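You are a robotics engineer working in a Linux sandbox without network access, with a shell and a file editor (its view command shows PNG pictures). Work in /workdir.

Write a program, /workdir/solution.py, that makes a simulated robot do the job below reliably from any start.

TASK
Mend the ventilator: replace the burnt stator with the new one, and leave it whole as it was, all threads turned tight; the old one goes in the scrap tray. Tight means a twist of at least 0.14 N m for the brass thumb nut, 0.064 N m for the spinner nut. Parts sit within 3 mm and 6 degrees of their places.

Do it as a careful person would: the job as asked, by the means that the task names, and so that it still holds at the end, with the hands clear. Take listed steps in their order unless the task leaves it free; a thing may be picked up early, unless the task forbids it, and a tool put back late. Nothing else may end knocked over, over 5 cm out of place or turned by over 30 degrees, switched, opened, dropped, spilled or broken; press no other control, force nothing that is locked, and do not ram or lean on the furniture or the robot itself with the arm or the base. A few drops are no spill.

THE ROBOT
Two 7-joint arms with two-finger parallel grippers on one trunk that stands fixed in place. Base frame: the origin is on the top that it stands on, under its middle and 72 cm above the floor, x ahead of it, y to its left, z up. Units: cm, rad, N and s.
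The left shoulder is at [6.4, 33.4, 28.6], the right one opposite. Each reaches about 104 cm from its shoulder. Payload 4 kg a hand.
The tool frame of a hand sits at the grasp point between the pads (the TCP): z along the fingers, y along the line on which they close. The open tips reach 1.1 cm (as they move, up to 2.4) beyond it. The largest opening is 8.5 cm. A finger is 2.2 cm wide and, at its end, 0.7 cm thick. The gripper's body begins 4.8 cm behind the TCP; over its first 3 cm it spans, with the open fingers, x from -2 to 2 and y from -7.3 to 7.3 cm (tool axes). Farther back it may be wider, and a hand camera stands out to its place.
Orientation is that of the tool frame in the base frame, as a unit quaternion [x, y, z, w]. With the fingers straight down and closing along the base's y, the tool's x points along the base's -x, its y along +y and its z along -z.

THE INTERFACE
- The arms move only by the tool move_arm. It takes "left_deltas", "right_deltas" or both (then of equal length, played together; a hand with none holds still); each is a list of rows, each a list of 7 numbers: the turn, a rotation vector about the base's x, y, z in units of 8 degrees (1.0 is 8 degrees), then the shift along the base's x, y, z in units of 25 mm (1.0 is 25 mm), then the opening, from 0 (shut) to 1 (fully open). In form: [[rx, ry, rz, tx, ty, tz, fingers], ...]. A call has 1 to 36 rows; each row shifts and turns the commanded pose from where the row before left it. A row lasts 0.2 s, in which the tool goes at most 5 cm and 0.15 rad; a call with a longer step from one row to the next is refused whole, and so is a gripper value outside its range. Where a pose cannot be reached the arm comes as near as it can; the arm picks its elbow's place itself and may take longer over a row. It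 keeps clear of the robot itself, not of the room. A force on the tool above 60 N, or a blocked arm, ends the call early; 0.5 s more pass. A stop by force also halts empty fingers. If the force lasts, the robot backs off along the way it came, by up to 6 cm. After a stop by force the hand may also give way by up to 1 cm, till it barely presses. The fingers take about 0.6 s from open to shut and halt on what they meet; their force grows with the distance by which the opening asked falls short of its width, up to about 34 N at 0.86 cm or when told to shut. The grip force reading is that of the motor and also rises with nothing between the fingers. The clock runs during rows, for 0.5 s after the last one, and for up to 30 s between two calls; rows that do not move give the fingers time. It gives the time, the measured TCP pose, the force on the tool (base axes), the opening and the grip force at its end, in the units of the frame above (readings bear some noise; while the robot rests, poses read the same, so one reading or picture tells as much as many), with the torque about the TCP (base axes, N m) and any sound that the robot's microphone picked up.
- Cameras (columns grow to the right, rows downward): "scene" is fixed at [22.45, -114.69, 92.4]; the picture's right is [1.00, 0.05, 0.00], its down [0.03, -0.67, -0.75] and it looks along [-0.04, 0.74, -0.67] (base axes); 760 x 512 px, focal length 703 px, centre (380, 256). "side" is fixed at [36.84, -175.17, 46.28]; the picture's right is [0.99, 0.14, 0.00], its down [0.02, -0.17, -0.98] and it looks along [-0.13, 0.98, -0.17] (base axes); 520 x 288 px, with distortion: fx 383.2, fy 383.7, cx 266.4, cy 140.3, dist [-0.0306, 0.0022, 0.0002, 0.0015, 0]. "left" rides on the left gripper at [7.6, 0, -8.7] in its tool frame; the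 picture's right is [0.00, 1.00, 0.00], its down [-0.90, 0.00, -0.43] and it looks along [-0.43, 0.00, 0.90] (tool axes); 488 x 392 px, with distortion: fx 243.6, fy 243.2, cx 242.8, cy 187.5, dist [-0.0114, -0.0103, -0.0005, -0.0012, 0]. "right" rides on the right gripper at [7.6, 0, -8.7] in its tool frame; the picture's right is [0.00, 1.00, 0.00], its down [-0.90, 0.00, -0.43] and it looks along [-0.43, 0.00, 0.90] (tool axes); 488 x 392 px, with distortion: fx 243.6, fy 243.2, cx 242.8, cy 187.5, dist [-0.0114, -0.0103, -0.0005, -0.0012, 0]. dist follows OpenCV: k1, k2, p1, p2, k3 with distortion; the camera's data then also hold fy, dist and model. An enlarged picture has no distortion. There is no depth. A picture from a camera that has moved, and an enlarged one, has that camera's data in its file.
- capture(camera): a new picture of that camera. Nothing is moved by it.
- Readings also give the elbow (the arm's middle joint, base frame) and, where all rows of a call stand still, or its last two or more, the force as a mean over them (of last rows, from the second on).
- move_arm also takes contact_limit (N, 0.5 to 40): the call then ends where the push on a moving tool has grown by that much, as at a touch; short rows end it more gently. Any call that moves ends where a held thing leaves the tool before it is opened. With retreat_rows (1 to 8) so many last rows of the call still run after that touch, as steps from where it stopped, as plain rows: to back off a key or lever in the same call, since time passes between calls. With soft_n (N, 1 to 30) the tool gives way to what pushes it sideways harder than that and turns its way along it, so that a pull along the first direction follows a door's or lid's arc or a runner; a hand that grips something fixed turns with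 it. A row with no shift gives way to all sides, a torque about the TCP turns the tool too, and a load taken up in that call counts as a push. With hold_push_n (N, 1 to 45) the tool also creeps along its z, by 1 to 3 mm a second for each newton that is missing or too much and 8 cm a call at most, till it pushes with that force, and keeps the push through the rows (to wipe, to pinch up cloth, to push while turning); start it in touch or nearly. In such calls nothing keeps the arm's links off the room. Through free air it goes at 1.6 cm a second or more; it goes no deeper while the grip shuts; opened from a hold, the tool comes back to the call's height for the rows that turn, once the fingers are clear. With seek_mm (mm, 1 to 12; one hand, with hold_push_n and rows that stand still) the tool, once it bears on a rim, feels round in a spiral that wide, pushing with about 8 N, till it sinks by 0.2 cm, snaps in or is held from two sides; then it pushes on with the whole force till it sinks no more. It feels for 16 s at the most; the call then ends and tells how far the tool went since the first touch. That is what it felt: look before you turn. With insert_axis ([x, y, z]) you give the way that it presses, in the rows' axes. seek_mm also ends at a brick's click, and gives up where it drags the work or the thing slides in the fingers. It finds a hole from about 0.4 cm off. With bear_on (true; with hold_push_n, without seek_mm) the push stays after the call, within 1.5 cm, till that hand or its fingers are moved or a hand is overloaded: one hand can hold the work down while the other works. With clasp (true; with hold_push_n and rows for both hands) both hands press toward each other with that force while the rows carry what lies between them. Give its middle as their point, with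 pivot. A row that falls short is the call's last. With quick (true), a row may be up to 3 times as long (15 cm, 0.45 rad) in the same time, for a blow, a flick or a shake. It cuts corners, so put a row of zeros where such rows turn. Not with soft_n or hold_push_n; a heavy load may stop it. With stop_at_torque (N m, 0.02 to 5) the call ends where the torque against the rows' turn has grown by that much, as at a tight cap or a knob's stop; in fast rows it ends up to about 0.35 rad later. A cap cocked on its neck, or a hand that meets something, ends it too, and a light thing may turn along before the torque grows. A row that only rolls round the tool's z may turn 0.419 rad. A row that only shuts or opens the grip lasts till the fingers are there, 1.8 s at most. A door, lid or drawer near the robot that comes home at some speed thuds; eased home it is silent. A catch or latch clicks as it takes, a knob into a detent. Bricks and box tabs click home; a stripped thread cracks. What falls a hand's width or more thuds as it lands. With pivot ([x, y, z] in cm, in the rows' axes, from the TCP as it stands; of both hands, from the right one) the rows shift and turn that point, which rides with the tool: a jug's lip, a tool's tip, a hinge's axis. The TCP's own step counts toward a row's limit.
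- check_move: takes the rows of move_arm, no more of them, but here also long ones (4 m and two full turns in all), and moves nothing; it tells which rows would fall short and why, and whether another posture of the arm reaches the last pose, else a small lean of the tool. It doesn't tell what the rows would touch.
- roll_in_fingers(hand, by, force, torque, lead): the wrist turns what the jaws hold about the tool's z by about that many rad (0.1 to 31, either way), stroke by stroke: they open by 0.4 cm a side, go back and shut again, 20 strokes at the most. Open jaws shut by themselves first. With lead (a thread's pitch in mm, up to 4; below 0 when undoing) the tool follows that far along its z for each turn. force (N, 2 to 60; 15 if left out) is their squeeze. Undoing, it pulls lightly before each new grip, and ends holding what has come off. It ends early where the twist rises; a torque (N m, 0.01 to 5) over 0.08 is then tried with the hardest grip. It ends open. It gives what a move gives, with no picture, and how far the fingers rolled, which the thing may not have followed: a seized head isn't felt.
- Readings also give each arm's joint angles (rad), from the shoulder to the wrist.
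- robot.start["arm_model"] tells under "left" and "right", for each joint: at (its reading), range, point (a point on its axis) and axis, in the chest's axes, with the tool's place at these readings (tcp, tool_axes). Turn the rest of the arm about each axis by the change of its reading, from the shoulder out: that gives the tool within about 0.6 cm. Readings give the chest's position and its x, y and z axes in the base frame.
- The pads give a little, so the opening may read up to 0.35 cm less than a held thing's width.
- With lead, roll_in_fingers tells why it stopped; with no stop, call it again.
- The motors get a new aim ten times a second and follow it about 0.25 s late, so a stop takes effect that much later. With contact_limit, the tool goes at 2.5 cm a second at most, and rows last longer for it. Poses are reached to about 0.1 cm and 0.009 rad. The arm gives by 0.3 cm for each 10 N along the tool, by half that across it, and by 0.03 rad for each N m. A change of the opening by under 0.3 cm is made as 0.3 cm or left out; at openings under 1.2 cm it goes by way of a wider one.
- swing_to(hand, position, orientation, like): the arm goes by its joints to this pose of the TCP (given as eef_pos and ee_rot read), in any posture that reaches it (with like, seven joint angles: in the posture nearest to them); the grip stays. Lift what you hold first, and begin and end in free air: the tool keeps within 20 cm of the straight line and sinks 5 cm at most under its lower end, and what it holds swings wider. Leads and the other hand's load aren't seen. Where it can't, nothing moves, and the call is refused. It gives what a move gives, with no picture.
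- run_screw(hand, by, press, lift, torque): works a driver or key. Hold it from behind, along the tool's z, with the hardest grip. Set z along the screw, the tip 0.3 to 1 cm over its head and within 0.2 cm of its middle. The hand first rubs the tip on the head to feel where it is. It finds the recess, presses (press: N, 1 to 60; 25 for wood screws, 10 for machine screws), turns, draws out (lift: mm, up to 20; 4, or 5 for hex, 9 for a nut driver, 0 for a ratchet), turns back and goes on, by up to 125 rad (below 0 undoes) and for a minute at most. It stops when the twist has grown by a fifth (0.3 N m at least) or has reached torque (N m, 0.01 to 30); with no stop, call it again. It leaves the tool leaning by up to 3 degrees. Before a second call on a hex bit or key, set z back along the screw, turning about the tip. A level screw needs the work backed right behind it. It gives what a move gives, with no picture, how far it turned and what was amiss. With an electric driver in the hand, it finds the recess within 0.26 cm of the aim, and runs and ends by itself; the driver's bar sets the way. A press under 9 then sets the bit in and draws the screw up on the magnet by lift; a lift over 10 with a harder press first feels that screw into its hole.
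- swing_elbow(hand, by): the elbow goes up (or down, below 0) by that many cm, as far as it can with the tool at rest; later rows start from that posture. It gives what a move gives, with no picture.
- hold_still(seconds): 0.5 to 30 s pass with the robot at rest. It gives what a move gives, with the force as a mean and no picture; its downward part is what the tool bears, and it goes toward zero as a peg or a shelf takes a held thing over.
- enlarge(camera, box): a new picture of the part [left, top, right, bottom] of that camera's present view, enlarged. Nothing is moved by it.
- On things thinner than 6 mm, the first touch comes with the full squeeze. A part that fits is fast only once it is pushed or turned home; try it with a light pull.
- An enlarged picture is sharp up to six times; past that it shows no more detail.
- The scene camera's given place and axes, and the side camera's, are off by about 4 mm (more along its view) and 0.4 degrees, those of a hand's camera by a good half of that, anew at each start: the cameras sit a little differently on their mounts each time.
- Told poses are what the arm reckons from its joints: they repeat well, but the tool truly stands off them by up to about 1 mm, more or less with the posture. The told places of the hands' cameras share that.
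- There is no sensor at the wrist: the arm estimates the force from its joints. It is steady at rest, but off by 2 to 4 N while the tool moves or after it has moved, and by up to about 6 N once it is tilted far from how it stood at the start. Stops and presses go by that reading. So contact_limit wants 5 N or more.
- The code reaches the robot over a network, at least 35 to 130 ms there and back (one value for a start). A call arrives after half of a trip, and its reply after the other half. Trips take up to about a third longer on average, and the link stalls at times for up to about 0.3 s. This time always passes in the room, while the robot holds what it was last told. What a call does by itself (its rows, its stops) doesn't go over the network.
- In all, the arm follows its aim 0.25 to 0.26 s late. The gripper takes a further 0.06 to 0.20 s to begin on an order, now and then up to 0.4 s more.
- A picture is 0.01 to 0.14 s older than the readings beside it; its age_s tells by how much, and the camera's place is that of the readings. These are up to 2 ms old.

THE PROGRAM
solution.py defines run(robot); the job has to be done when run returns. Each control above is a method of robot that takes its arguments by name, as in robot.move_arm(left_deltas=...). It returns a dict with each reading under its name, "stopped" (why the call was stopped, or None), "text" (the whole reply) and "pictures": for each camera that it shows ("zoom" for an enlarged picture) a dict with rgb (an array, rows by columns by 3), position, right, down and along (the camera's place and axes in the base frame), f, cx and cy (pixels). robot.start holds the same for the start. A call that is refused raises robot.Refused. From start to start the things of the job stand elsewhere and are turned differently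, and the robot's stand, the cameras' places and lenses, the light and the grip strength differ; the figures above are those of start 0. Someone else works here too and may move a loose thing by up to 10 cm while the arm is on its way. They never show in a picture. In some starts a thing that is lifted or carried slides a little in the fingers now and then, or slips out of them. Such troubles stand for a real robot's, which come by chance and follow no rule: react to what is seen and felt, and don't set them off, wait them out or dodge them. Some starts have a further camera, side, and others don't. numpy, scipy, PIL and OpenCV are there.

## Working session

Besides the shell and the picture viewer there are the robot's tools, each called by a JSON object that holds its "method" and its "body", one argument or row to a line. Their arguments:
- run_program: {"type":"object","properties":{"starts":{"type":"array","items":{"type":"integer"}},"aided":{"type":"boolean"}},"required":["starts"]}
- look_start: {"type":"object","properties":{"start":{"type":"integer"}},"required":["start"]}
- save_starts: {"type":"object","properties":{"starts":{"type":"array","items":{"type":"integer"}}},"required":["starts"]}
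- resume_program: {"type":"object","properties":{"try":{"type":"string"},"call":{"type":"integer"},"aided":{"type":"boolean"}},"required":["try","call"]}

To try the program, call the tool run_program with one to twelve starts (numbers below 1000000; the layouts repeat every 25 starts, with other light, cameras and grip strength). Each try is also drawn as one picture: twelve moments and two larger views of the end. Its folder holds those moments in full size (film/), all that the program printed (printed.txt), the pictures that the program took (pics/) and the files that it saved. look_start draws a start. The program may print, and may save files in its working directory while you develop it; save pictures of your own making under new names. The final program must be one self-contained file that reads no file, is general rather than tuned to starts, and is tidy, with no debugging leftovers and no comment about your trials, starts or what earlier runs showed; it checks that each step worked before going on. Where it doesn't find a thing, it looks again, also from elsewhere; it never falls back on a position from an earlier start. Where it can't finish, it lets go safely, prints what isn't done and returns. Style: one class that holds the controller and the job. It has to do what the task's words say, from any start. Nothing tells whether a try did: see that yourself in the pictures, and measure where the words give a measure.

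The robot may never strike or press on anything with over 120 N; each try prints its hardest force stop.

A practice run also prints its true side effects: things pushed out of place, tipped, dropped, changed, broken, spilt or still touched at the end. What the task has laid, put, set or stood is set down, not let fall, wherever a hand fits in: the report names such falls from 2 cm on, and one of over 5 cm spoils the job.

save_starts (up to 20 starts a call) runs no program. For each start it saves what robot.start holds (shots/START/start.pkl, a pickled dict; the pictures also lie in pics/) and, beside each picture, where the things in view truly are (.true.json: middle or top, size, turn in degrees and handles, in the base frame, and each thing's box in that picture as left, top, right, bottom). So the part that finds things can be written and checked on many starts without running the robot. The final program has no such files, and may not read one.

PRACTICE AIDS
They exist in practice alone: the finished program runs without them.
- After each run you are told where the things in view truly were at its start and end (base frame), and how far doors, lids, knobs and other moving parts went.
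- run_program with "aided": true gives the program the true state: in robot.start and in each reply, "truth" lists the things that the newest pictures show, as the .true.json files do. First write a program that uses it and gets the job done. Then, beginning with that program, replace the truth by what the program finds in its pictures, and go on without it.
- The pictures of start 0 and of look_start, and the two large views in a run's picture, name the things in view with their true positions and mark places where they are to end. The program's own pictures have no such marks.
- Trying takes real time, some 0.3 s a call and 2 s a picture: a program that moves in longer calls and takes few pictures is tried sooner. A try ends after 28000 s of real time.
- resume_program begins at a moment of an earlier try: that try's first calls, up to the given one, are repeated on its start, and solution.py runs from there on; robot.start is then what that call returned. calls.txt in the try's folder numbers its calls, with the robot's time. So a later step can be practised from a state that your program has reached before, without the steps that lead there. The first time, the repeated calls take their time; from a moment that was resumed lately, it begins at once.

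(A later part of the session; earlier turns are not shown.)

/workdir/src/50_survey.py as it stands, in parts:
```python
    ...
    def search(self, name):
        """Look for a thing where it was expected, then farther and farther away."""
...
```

{"method": "resume_program", "body": {
  "try": "042_start114",
  "call": 522,
  "aided": true
}}

```text
start 114: the program ran to its end; ended at 1527 s after 494 calls; force stops 0; side effects: none; picture: runs/049_start114/film.png
truly, at the start (base frame, cm): rear motor shell middle [19.2, -25.0, 5.0], turned 90.0 degrees; new stator middle [12.4, -45.9, 2.2], turned 147.0 degrees; front motor shell middle [19.2, -25.0, 7.0], turned 90.0 degrees; fan impeller middle [19.6, -24.5, 12.1], turned 90.0 degrees; dust collar middle [19.2, -25.0, 9.5], turned 90.0 degrees; brass thumb nut middle [22.1, -27.9, 8.3], turned 90.0 degrees; brass thumb nut middle [16.3, -22.1, 8.3], turned 90.0 degrees; spinner nut middle [19.2, -25.0, 15.0], turned 90.0 degrees; burnt stator middle [19.2, -25.0, 4.3], turned 90.0 degrees; scrap tray top [20.7, 4.0, 0.4], turned -90.0 degrees
truly, at the end (base frame, cm): rear motor shell middle [19.2, -25.0, 5.0], turned 90.0 degrees; new stator middle [19.1, -24.9, 4.3], turned -89.0 degrees; cage rotor middle [19.2, -24.9, 7.6], turned 128.0 degrees; front motor shell middle [1.4, -19.1, 1.8], turned 90.0 degrees; fan impeller middle [24.4, 24.3, 1.7], turned 17.0 degrees; dust collar middle [22.5, -10.0, 0.7], turned 90.0 degrees; brass thumb nut middle [16.5, -13.0, 0.9], turned -76.0 degrees; brass thumb nut middle [9.0, -14.5, 0.9], turned -153.0 degrees; spinner nut middle [12.0, -10.0, 1.2], turned -151.0 degrees; burnt stator middle [20.8, 3.9, 2.6], turned 90.0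 degrees; scrap tray top [20.7, 4.0, 0.4], turned -90.0 degrees
0.0] 336.0
[321 1256s] lose new stator
[325 1264s] lose new stator
[326 1264s] LOST new stator ['new stato [24.1, -41.4, 3.7] y-24 t90']
[326 1264s] regain new stator
[326 1264s] search new stator
[345 1288s]    guesses new stator [[23.9, -41.3, 4.4]] recs to 45
[345 1288s] examine new stator [23.88, -41.33, 4.4]
[369 1315s]       free fit 4 views [24.09, -41.41, 3.68] tilt 89 toward 66 a 0.50 cpu 29
[369 1315s]    examined new stator True ([24.09, -41.41, 3.68], 91, None) lost TRUE ['new stato [24.1, -41.4, 3.7] y-24 t90'] rec 53
[370 1315s] stand_up new stator right yaw 246.0 lean 45 -> -46 left 0 width 7.4 rating -3.3 to [24.0, -41.5, 0.0] 186.0
[381 1363s] put_aside right ([24.0, -41.5, 0.0], 186.0)
[381 1363s] set_down right [24.0, -41.5, 0.0] 186.0
[388 1374s] lose new stator
[392 1381s] lose new stator
[393 1381s] LOST new stator ['new stato [23.9, -41.2, 2.2] y-84 t0']
[393 1381s] regain new stator
[393 1381s] search new stator
[412 1403s]    guesses new stator [[23.7, -41.0, 3.2]] recs to 57
[412 1403s] examine new stator [23.67, -41.0, 3.2]
[436 1430s]       free fit 4 views [23.93, -41.16, 2.15] tilt 0 toward 0 a 0.64 cpu 5
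[436 1430s]    examined new stator True ([23.93, -41.16, 2.15], 0, 0.65) stands TRUE ['new stato [23.9, -41.2, 2.2] y-84 t0'] rec 65
[436 1430s] install new stator
[441 1441s]    seat new stator 0.45 ('err', [0.04, 0.07]) 0.2 ['rear moto [19.2, -25.0, 5.0] y90 t0', 'cage roto [19.2, -24.9, 7.6] y127 t0']
[441 1441s] take new stator right -60 186.01
[448 1458s]    inspect new stator True 0.66 [23.96, -41.16, 0.0] err [0.06, 0.04, 0.0] 0.1 tilt 0  rec 67
[457 1468s] insert right 180.19
[472 1492s]    held new stator True 0.34 moved [0.02, 0.02, -0.0] tilt 0.4 err [0.01, 0.01, 0.31] 0.0 tilt 2 rec 68
[479 1505s]    held new stator True 0.36 moved [-0.05, -0.09, 0.0] tilt 0.2 err [0.01, -0.03, 0.19] -0.7 tilt 0 rec 69
[488 1514s]    inspect new stator True 0.53 [19.21, -24.89, 2.15] err [0.11, 0.01, -0.05] -0.5 tilt 0 built rec 70
[488 1514s] withdraw
[492 1525s] swing right
[494 1527s] ['rear moto [19.2, -25.0, 5.0] y90 t0', 'new stato [19.1, -24.9, 4.3] y-89 t0', 'cage roto [19.2, -24.9, 7.6] y128 t0', 'front mot [1.4, -19.1, 1.8] y90 t0', 'fan impel [24.4, 24.3, 1.7] y17 t0', 'dust coll [22.5, -10.0, 0.7] y90 t0', 'brass thu [16.5, -13.0, 0.9] y-76 t0', 'brass thu [9.0, -14.5, 0.9] y-153 t0', 'spinner n [12.0, -10.0, 1.2] y-151 t0', 'burnt sta [20.8, 3.9, 2.6] y90 t0', 'scrap tra [20.7, 4.0, 0.4] y-90 tNone']
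[494 1527s] DONE
```

{"method": "resume_program", "body": {
  "try": "048_start114",
  "call": 819,
  "aided": true
}}

```text
start 114: the program ran to its end; ended at 1836 s after 384 calls; force stops 0; side effects: none; picture: runs/050_start114/film.png
truly, at the start (base frame, cm): rear motor shell middle [19.2, -25.0, 5.0], turned 90.0 degrees; new stator middle [12.4, -45.9, 2.2], turned 147.0 degrees; front motor shell middle [19.2, -25.0, 7.0], turned 90.0 degrees; fan impeller middle [19.6, -24.5, 12.1], turned 90.0 degrees; dust collar middle [19.2, -25.0, 9.5], turned 90.0 degrees; brass thumb nut middle [22.1, -27.9, 8.3], turned 90.0 degrees; brass thumb nut middle [16.3, -22.1, 8.3], turned 90.0 degrees; spinner nut middle [19.2, -25.0, 15.0], turned 90.0 degrees; burnt stator middle [19.2, -25.0, 4.3], turned 90.0 degrees; scrap tray top [20.7, 4.0, 0.4], turned -90.0 degrees
truly, at the end (base frame, cm): rear motor shell middle [19.2, -25.0, 5.0], turned 90.0 degrees; new stator middle [19.2, -24.9, 4.3], turned -180.0 degrees; cage rotor middle [19.2, -24.9, 7.6], turned 127.0 degrees; front motor shell middle [1.4, -19.1, 1.8], turned 90.0 degrees; fan impeller middle [24.4, 24.3, 1.7], turned 17.0 degrees; dust collar middle [22.5, -10.0, 0.7], turned 90.0 degrees; brass thumb nut middle [16.5, -13.0, 0.9], turned -76.0 degrees; brass thumb nut middle [9.0, -14.5, 0.9], turned -153.0 degrees; spinner nut middle [12.0, -10.0, 1.2], turned -151.0 degrees; burnt stator middle [20.8, 3.9, 2.6], turned 90.0 degrees; scrap tray top [20.7, 4.0, 0.4], turned -90.0 degrees
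15 1584s] lose new stator
[216 1584s] LOST new stator ['new stato [22.7, -46.2, 3.7] y18 t90']
[216 1584s] regain new stator
[216 1584s] search new stator
[235 1611s]    guesses new stator [[22.8, -46.0, 4.4]] recs to 33
[235 1611s] examine new stator [22.75, -46.0, 4.4]
[259 1639s]       free fit 4 views [22.67, -46.11, 3.67] tilt 90 toward -72 a 0.62 cpu 20
[259 1639s]    examined new stator True ([22.67, -46.11, 3.67], 90, None) lost TRUE ['new stato [22.7, -46.2, 3.7] y18 t90'] rec 41
[261 1661s] swing right
[263 1663s] stand_up new stator left yaw 288.0 lean -45 -> 45 left 0 width 7.4 rating -3.3 to [22.5, -43.0, 0.0] 408.0
[277 1687s] put_aside left ([22.5, -43.0, 0.0], 408.0)
[277 1687s] set_down left [22.5, -43.0, 0.0] 408.0
[282 1695s] lose new stator
[286 1703s] lose new stator
[287 1703s] LOST new stator ['new stato [22.6, -43.1, 2.2] y138 t0']
[287 1703s] regain new stator
[287 1703s] search new stator
[291 1712s] swing left
[309 1736s]    guesses new stator [[22.5, -43.0, 3.2]] recs to 45
[309 1736s] examine new stator [22.48, -43.0, 3.2]
[333 1764s]       free fit 4 views [22.62, -43.07, 2.15] tilt 0 toward 0 a 0.66 cpu 4
[333 1764s]    examined new stator True ([22.63, -43.07, 2.15], 0, 0.67) stands TRUE ['new stato [22.6, -43.1, 2.2] y138 t0'] rec 53
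[333 1764s] install new stator
[338 1774s]    seat new stator 0.44 ('err', [0.0, 0.09]) 0.2 ['rear moto [19.2, -25.0, 5.0] y90 t0', 'cage roto [19.2, -24.9, 7.6] y127 t0']
[338 1774s] take new stator right -60 137.55
[344 1780s]    inspect new stator True 0.67 [22.66, -43.09, 0.0] err [0.06, 0.01, 0.0] -0.4 tilt 0  rec 55
[353 1791s] insert right 180.24
[362 1801s]    held new stator True 0.5 moved [-0.06, -0.0, 0.0] tilt 0.2 err [-0.0, -0.06, -0.0] 0.2 tilt 0 rec 56
[369 1813s]    held new stator True 0.45 moved [0.04, 0.01, -0.31] tilt 0.2 err [-0.05, 0.08, -0.0] 0.3 tilt 0 rec 57
[378 1822s]    inspect new stator True 0.53 [19.29, -24.87, 2.15] err [0.09, 0.03, -0.05] 0.2 tilt 0 built rec 58
[378 1822s] withdraw
[382 1834s] swing right
[384 1836s] ['rear moto [19.2, -25.0, 5.0] y90 t0', 'new stato [19.2, -24.9, 4.3] y-180 t0', 'cage roto [19.2, -24.9, 7.6] y127 t0', 'front mot [1.4, -19.1, 1.8] y90 t0', 'fan impel [24.4, 24.3, 1.7] y17 t0', 'dust coll [22.5, -10.0, 0.7] y90 t0', 'brass thu [16.5, -13.0, 0.9] y-76 t0', 'brass thu [9.0, -14.5, 0.9] y-153 t0', 'spinner n [12.0, -10.0, 1.2] y-151 t0', 'burnt sta [20.8, 3.9, 2.6] y90 t0', 'scrap tra [20.7, 4.0, 0.4] y-90 tNone']
[384 1836s] DONE
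```

```bash
cd /workdir; for r in 049 050; do grep '^\[' runs/${r}_start114/printed.txt | grep "stand_up\|examined\|failed\|nudge\|FAIL\|DONE\|BLOCK" | cut -c1-200 | head -14; echo; done
```

```text
[197 1102s]    examined new stator True ([13.67, -38.59, 3.84], 70, None) lost TRUE ['new stato [13.7, -38.6, 3.8] y-136 t70'] rec 29
[215 1139s] stand_up new stator right yaw 312.0 lean 45 -> 45 left 90 width 4.3 rating -24.8 to [24.0, -41.5, 0.0] 342.0
[280 1202s]    examined new stator True ([14.15, -37.63, 3.9], 81, None) lost TRUE ['new stato [14.0, -37.8, 3.8] y-53 t82'] rec 41
[310 1240s] stand_up new stator right yaw 306.0 lean 45 -> 45 left 90 width 4.3 rating -21.2 to [24.0, -41.5, 0.0] 336.0
[369 1315s]    examined new stator True ([24.09, -41.41, 3.68], 91, None) lost TRUE ['new stato [24.1, -41.4, 3.7] y-24 t90'] rec 53
[370 1315s] stand_up new stator right yaw 246.0 lean 45 -> -46 left 0 width 7.4 rating -3.3 to [24.0, -41.5, 0.0] 186.0
[436 1430s]    examined new stator True ([23.93, -41.16, 2.15], 0, 0.65) stands TRUE ['new stato [23.9, -41.2, 2.2] y-84 t0'] rec 65
[494 1527s] DONE

[196 1534s]    examined new stator True ([16.39, -43.18, 2.06], 180, None) lost TRUE ['new stato [16.4, -43.2, 2.2] y-132 t180'] rec 29
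[197 1534s] stand_up new stator right yaw 318.0 lean 45 -> -45 left 90 width 7.4 rating -10.0 to [22.5, -46.0, 0.0] 468.0
[259 1639s]    examined new stator True ([22.67, -46.11, 3.67], 90, None) lost TRUE ['new stato [22.7, -46.2, 3.7] y18 t90'] rec 41
[263 1663s] stand_up new stator left yaw 288.0 lean -45 -> 45 left 0 width 7.4 rating -3.3 to [22.5, -43.0, 0.0] 408.0
[333 1764s]    examined new stator True ([22.63, -43.07, 2.15], 0, 0.67) stands TRUE ['new stato [22.6, -43.1, 2.2] y138 t0'] rec 53
[384 1836s] DONE
```

```bash
cd /workdir && sed -n '/^216 /,/^232 /p' runs/049_start114/log.txt | cut -c1-200 | tail -14; python3 - <<'E'
import glob,re
for f in sorted(glob.glob('/workdir/runs/*/printed.txt')):
    L=open(f).read().split('\n'); base=None
    for i,l in enumerate(L):
        m=re.search(r'burnt stator \[([-\d.]+), ([-\d.]+)',l)
        if m and base is None: base=(float(m[1]),float(m[2]))
        m=re.search(r'FORCED (.*) at \[([-\d.]+), ([-\d.]+), ([-\d.]+)\] speed (\d+)',l)
        if m and base and m[1].split()[-1] in('nut','collar','spinner'):
            nxt=[k for k in L[i+1:i+40] if 'FELL' in k or 'examined' in k and 'True' in k]
            o=''
            if nxt:
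                g=re.search(r"centre': \[([-\d.]+), ([-\d.]+), ([-\d.]+)\].*'tilt': (\d+)",nxt[0]) or re.search(r'True \(\[([-\d.]+), ([-\d.]+), ([-\d.]+)\], (\d+)',nxt[0])
                if g: o='(%.1f %.1f %s) t%s'%(float(g[1])-base[0],float(g[2])-base[1],g[3],g[4])
            print(f.split('/')[-2][:3],m[1],'(%.1f %.1f %s) v%s ->'%(float(m[2])-base[0],float(m[3])-base[1],m[4],m[5]),o)
E
```

```text
224 1150.1 move_arm {'right_deltas': 1} p[15.44, -40.66, 6.62] yaw-48 F[2.9, 1.1, 3.1] T[-0.38, -0.01, 0.01] gap4.45 gf42 q[-0.72, 0.75, 0.09, 2.22, -0.1, 0.97, 0.06] 
225 1151.4 move_arm {'right_deltas': 1} p[15.44, -40.66, 6.61] yaw-48 F[2.0, 1.2, 1.5] T[-0.46, -0.06, 0.0] gap4.45 gf22 q[-0.72, 0.75, 0.09, 2.22, -0.1, 0.97, 0.06] 
226 1154.8 move_arm {'right_deltas': 13, 'contact_limit': 25} p[15.44, -40.65, 11.11] yaw-48 F[0.7, 1.5, 1.6] T[-0.55, -0.28, -0.16] gap4.19 gf0 q[-0.71, 0.62, 0.1, 2.22, -0.08, 1.1, 0.05] ['stopped i
#    ! move_arm ['stopped in row 13 (right hand): the held thing left the tool; the commanded pose is now the measured one']
# lose new stator
227 1155.8 move_arm {'right_deltas': 1} p[15.44, -40.65, 11.09] yaw-48 F[0.7, 1.5, 1.6] T[-0.56, -0.3, -0.18] gap5.69 gf0 q[-0.71, 0.62, 0.1, 2.22, -0.08, 1.1, 0.05] 
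228 1157.2 move_arm {'right_deltas': 4} p[15.45, -40.66, 17.08] yaw-48 F[1.2, 1.1, 0.0] T[-0.35, -0.01, -0.09] gap5.69 gf0 q[-0.7, 0.46, 0.12, 2.17, -0.06, 1.3, 0.02] 
229 1157.2 capture {'camera': 'scene'} ['taken']
# LOST new stator ['new stato [14.2, -37.6, 3.8] y-54 t79']
# regain new stator
# search new stator
230 1157.2 check_move {'right_deltas': 3} 
231 1159.4 move_arm {'right_deltas': 6} p[11.17, -44.19, 20.13] yaw266 F[1.0, 1.5, -0.2] T[-0.44, 0.11, -0.02] gap5.69 gf0 q[-1.07, 0.22, 0.44, 2.24, -0.16, 1.31, -0.04] 
232 1159.4 check_move {'right_deltas': 3} 
024 spinner (0.4 -1.9 15.1) v10 -> (-3.7 -10.8 1.2) t0
024 collar (-0.0 0.2 10.7) v2 -> (-0.0 0.1 9.5) t0
024 collar (-0.0 0.4 12.6) v2 -> (-0.0 0.1 9.5) t0
024 first nut (2.7 -2.8 12.1) v6 -> (-4.6 -106.8 -70.9) t90
024 spinner (4.6 14.0 14.6) v7 -> (4.8 9.6 1.2) t180
024 collar (-0.1 0.0 10.6) v2 -> (-0.1 -0.1 9.5) t0
024 collar (-1.8 -0.5 14.9) v9 -> (-21.4 -6.2 1.1) t90
024 first nut (-10.3 2.1 8.5) v9 -> (-10.2 1.7 0.9) t0
024 first nut (2.9 -2.9 15.2) v0 -> (-10.2 1.7 0.9) t0
024 first nut (-8.3 1.7 7.8) v9 -> (-10.2 1.7 0.9) t0
024 spinner (3.4 16.3 12.8) v9 -> (7.4 11.1 1.6) t90
024 collar (-0.1 0.0 13.3) v2 -> (-0.1 0.0 9.5) t0
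024 collar (-0.2 0.0 14.9) v0 -> (-0.1 0.1 9.5) t0
024 first nut (-4.8 4.7 18.2) v8 -> (-24.1 20.1 1.0) t54
024 second nut (-4.8 3.5 14.3) v5 -> (1.9 -24.0 1.1) t90
024 collar (0.4 4.4 18.8) v10 -> (-11.7 6.0 0.7) t0
024 spinner (-1.0 -0.5 14.8) v5 -> (-0.1 -0.1 15.2) t0
024 spinner (-12.6 -8.4 14.6) v8 -> (-11.0 -3.4 1.4) t132
024 collar (0.5 -3.3 15.0) v8 -> (0.5 -2.4 8.1) t0
027 spinner (9.4 -13.9 12.8) v8 -> (7.3 -11.6 1.12) t177
027 collar (-1.5 -0.6 16.2) v10 -> (0.0 0.0 9.5) t0
027 second nut (-10.2 0.3 5.3) v8 -> (-10.6 0.3 0.9) t0
027 spinner (1.4 -0.8 15.0) v8 -> 
027 second nut (-0.8 7.2 8.6) v10 -> (-0.7 6.6 3.2) t0
027 second nut (-3.0 2.9 15.2) v0 -> (-2.9 2.9 8.9) t0
027 spinner (0.0 -0.1 15.2) v0 -> (0.0 -0.1 15.19) t0
027 collar (-9.4 -1.4 14.5) v10 -> (-18.1 5.0 0.7) t0
027 collar (-0.0 -0.1 13.1) v2 -> (0.0 0.0 9.5) t0
027 second nut (1.7 11.8 5.5) v9 -> (1.8 12.3 0.9) t0
027 collar (-0.0 0.0 15.2) v0 -> (-0.1 0.0 9.5) t0
027 collar (-0.1 0.1 13.5) v2 -> (0.0 0.1 9.5) t0
027 first nut (1.2 -2.7 15.0) v9 -> (-0.9 -2.1 8.26) t180
027 second nut (-5.6 3.6 11.7) v10 -> (-10.1 3.7 0.85) t179
```

```bash
cd /workdir && python3 - <<'E'
import glob,re
for f in sorted(glob.glob('/workdir/runs/0[234]*/log.txt')):
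    L=open(f).read().split('\n'); base=None
    if any('FORCED' in l for l in L): continue
    for i,l in enumerate(L):
        m=re.search(r'burnt stator \[([-\d.]+), ([-\d.]+)',l)
        if m and base is None: base=(float(m[1]),float(m[2]))
        if 'left the tool' in l and not l.startswith('#') and base:
            P=lambda l:(lambda g:'(%.1f %.1f %.1f)'%(float(g[1])-base[0],float(g[2])-base[1],float(g[3])))(re.search(r' p\[([-\d.]+), ([-\d.]+), ([-\d.]+)\]',l))
            prev=[k for k in L[:i] if ' p[' in k][-1]; name=[k for k in L[i:i+6] if k.startswith('# lose') or 'SLIP' in k]
            nxt=[k for k in L[i+1:i+900] if 'examined' in k and 'True' in k]; o=''
            if nxt and (g:=re.search(r'True \(\[([-\d.]+), ([-\d.]+), ([-\d.]+)\], (\d+)',nxt[0])): o='(%.1f %.1f %s) t%s'%(float(g[1])-base[0],float(g[2])-base[1],g[3],g[4])
            print(name[0][7:19] if name else '?',f.split('/')[-2],base,'tcp',P(prev),'to',P(l),'->',o)
E
```

```text
burnt stator 023_start27 (19.08, -15.02) tcp (1.9 0.0 5.2) to (1.9 -0.1 7.7) -> 
first nut [' 023_start28 (19.19, 24.99) tcp (3.0 -3.0 12.2) to (3.0 -3.0 18.4) -> 
? 023_start28 (19.19, 24.99) tcp (3.0 -3.0 18.4) to (2.9 -3.0 19.4) -> 
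collar 033_start72 (19.19, -25.04) tcp (6.4 15.0 7.2) to (6.4 15.0 6.1) -> (6.4 15.0 0.7) t0
new stator 033_start72 (19.19, -25.04) tcp (2.1 -20.8 7.0) to (1.1 -12.1 12.7) -> (-6.9 -28.2 2.15) t0
impeller 033_start74 (19.18, 24.97) tcp (9.5 -21.5 4.7) to (9.5 -21.5 8.7) -> (9.7 -20.6 1.7) t0
burnt stator 033_start76 (14.15, -9.96) tcp (1.8 -0.1 12.2) to (1.8 -0.1 18.3) -> (0.0 -0.1 4.3) t0
new stator 033_start83 (14.16, -9.98) tcp (6.1 -19.0 7.0) to (5.9 -17.4 7.6) -> (3.9 -20.2 2.15) t0
impeller 033_start83 (14.16, -9.98) tcp (6.9 66.0 4.8) to (6.9 65.9 8.7) -> 
spinner 034_start76 (14.16, -9.98) tcp (-0.1 -0.0 18.1) to (0.4 -1.3 18.2) -> (-0.1 0.0 15.19) t0
new stator 034_start76 (14.16, -9.98) tcp (-14.3 -7.6 13.2) to (-14.4 -7.5 7.7) -> 
impeller 034_start76 (14.16, -9.98) tcp (9.8 -19.5 4.8) to (9.7 -19.6 8.8) -> 
burnt stator 035_start1102 (19.22, -15.07) tcp (1.7 0.0 12.2) to (1.7 0.0 18.4) -> (0.0 0.0 4.3) t0
second nut 035_start1103 (19.09, 25.01) tcp (-2.8 2.8 12.4) to (-2.9 2.8 18.5) -> (-19.0 5.4 1.33) t89
second nut 035_start1104 (14.18, -10.02) tcp (-3.1 3.0 12.3) to (-3.1 2.9 17.2) -> (-3.0 3.0 8.9) t0
new stator 035_start1104 (14.18, -10.02) tcp (-15.3 -3.7 2.9) to (-15.3 -3.7 7.0) -> (-14.3 -2.8 2.15) t0
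second nut 035_start1104 (14.18, -10.02) tcp (-8.2 -10.5 3.1) to (-8.2 -10.5 7.2) -> (-8.2 -10.6 0.9) t0
impeller 035_start1110 (19.14, -15.07) tcp (-0.0 0.2 19.9) to (-3.9 0.2 21.1) -> (-12.2 -7.1 1.7) t0
shell 035_start1110 (19.14, -15.07) tcp (9.3 -13.0 9.0) to (9.4 -13.0 6.5) -> (9.7 -12.4 1.8) t0
shell 035_start1110 (19.14, -15.07) tcp (8.2 -15.2 4.9) to (8.3 -15.2 8.9) -> (8.2 -15.3 1.8) t0
impeller 035_start1110 (19.14, -15.07) tcp (-12.2 -7.1 8.6) to (0.1 0.1 20.0) -> (-4.5 0.0 13.96) t42
impeller 035_start1113 (19.23, -14.99) tcp (-0.2 0.1 15.1) to (-0.2 0.1 17.1) -> (-0.1 0.1 12.1) t0
shell 035_start1113 (19.23, -14.99) tcp (-17.9 -2.5 9.0) to (-12.6 -2.4 13.1) -> (-14.9 -2.2 1.8) t0
shell 035_start1119 (19.11, 24.99) tcp (8.0 -39.3 4.8) to (8.0 -39.3 8.9) -> (7.9 -38.4 1.8) t0
new stator 037_start1123 (14.18, -9.91) tcp (5.6 -31.7 7.0) to (6.8 -28.7 7.5) -> (3.8 -28.7 2.15) t0
impeller 037_start1134 (9.16, -15.08) tcp (0.1 0.7 20.2) to (0.1 0.7 25.2) -> (0.3 0.1 13.34) t0
impeller 037_start1134 (9.16, -15.08) tcp (10.5 -25.9 5.0) to (10.5 -26.0 9.1) -> (10.0 -26.1 1.7) t0
second nut 037_start1156 (19.23, 25.04) tcp (2.0 12.9 7.2) to (-1.1 5.9 12.2) -> (-2.8 19.5 0.89) t178
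second nut 037_start1156 (19.23, 25.04) tcp (-2.6 18.7 2.6) to (-2.5 18.7 4.4) -> (-2.8 19.5 0.92) t178
shell 038_start1126 (14.22, -10.05) tcp (-4.9 -2.1 21.8) to (-12.6 -10.8 15.4) -> (-34.1 21.9 1.72) t98
shell 038_start1150 (19.16, -25.04) tcp (3.1 0.1 4.4) to (3.1 0.2 10.1) -> (2.6 -29.8 3.72) t90
```

```bash
cd /workdir && ls && ls src && cat src/*.py > solution.py && wc solution.py && cd dev && python3 lint.py
```

```text
dev
pics
runs
shots
solution.py
src
start0
10_head.py
20_arm.py
30_move.py
40_see.py
45_fit.py
47_find.py
50_survey.py
60_handle.py
65_fallen.py
70_job.py
  1961  12719 112133 solution.py
undefined set()
unused set()
longest 137 lines 1961
```

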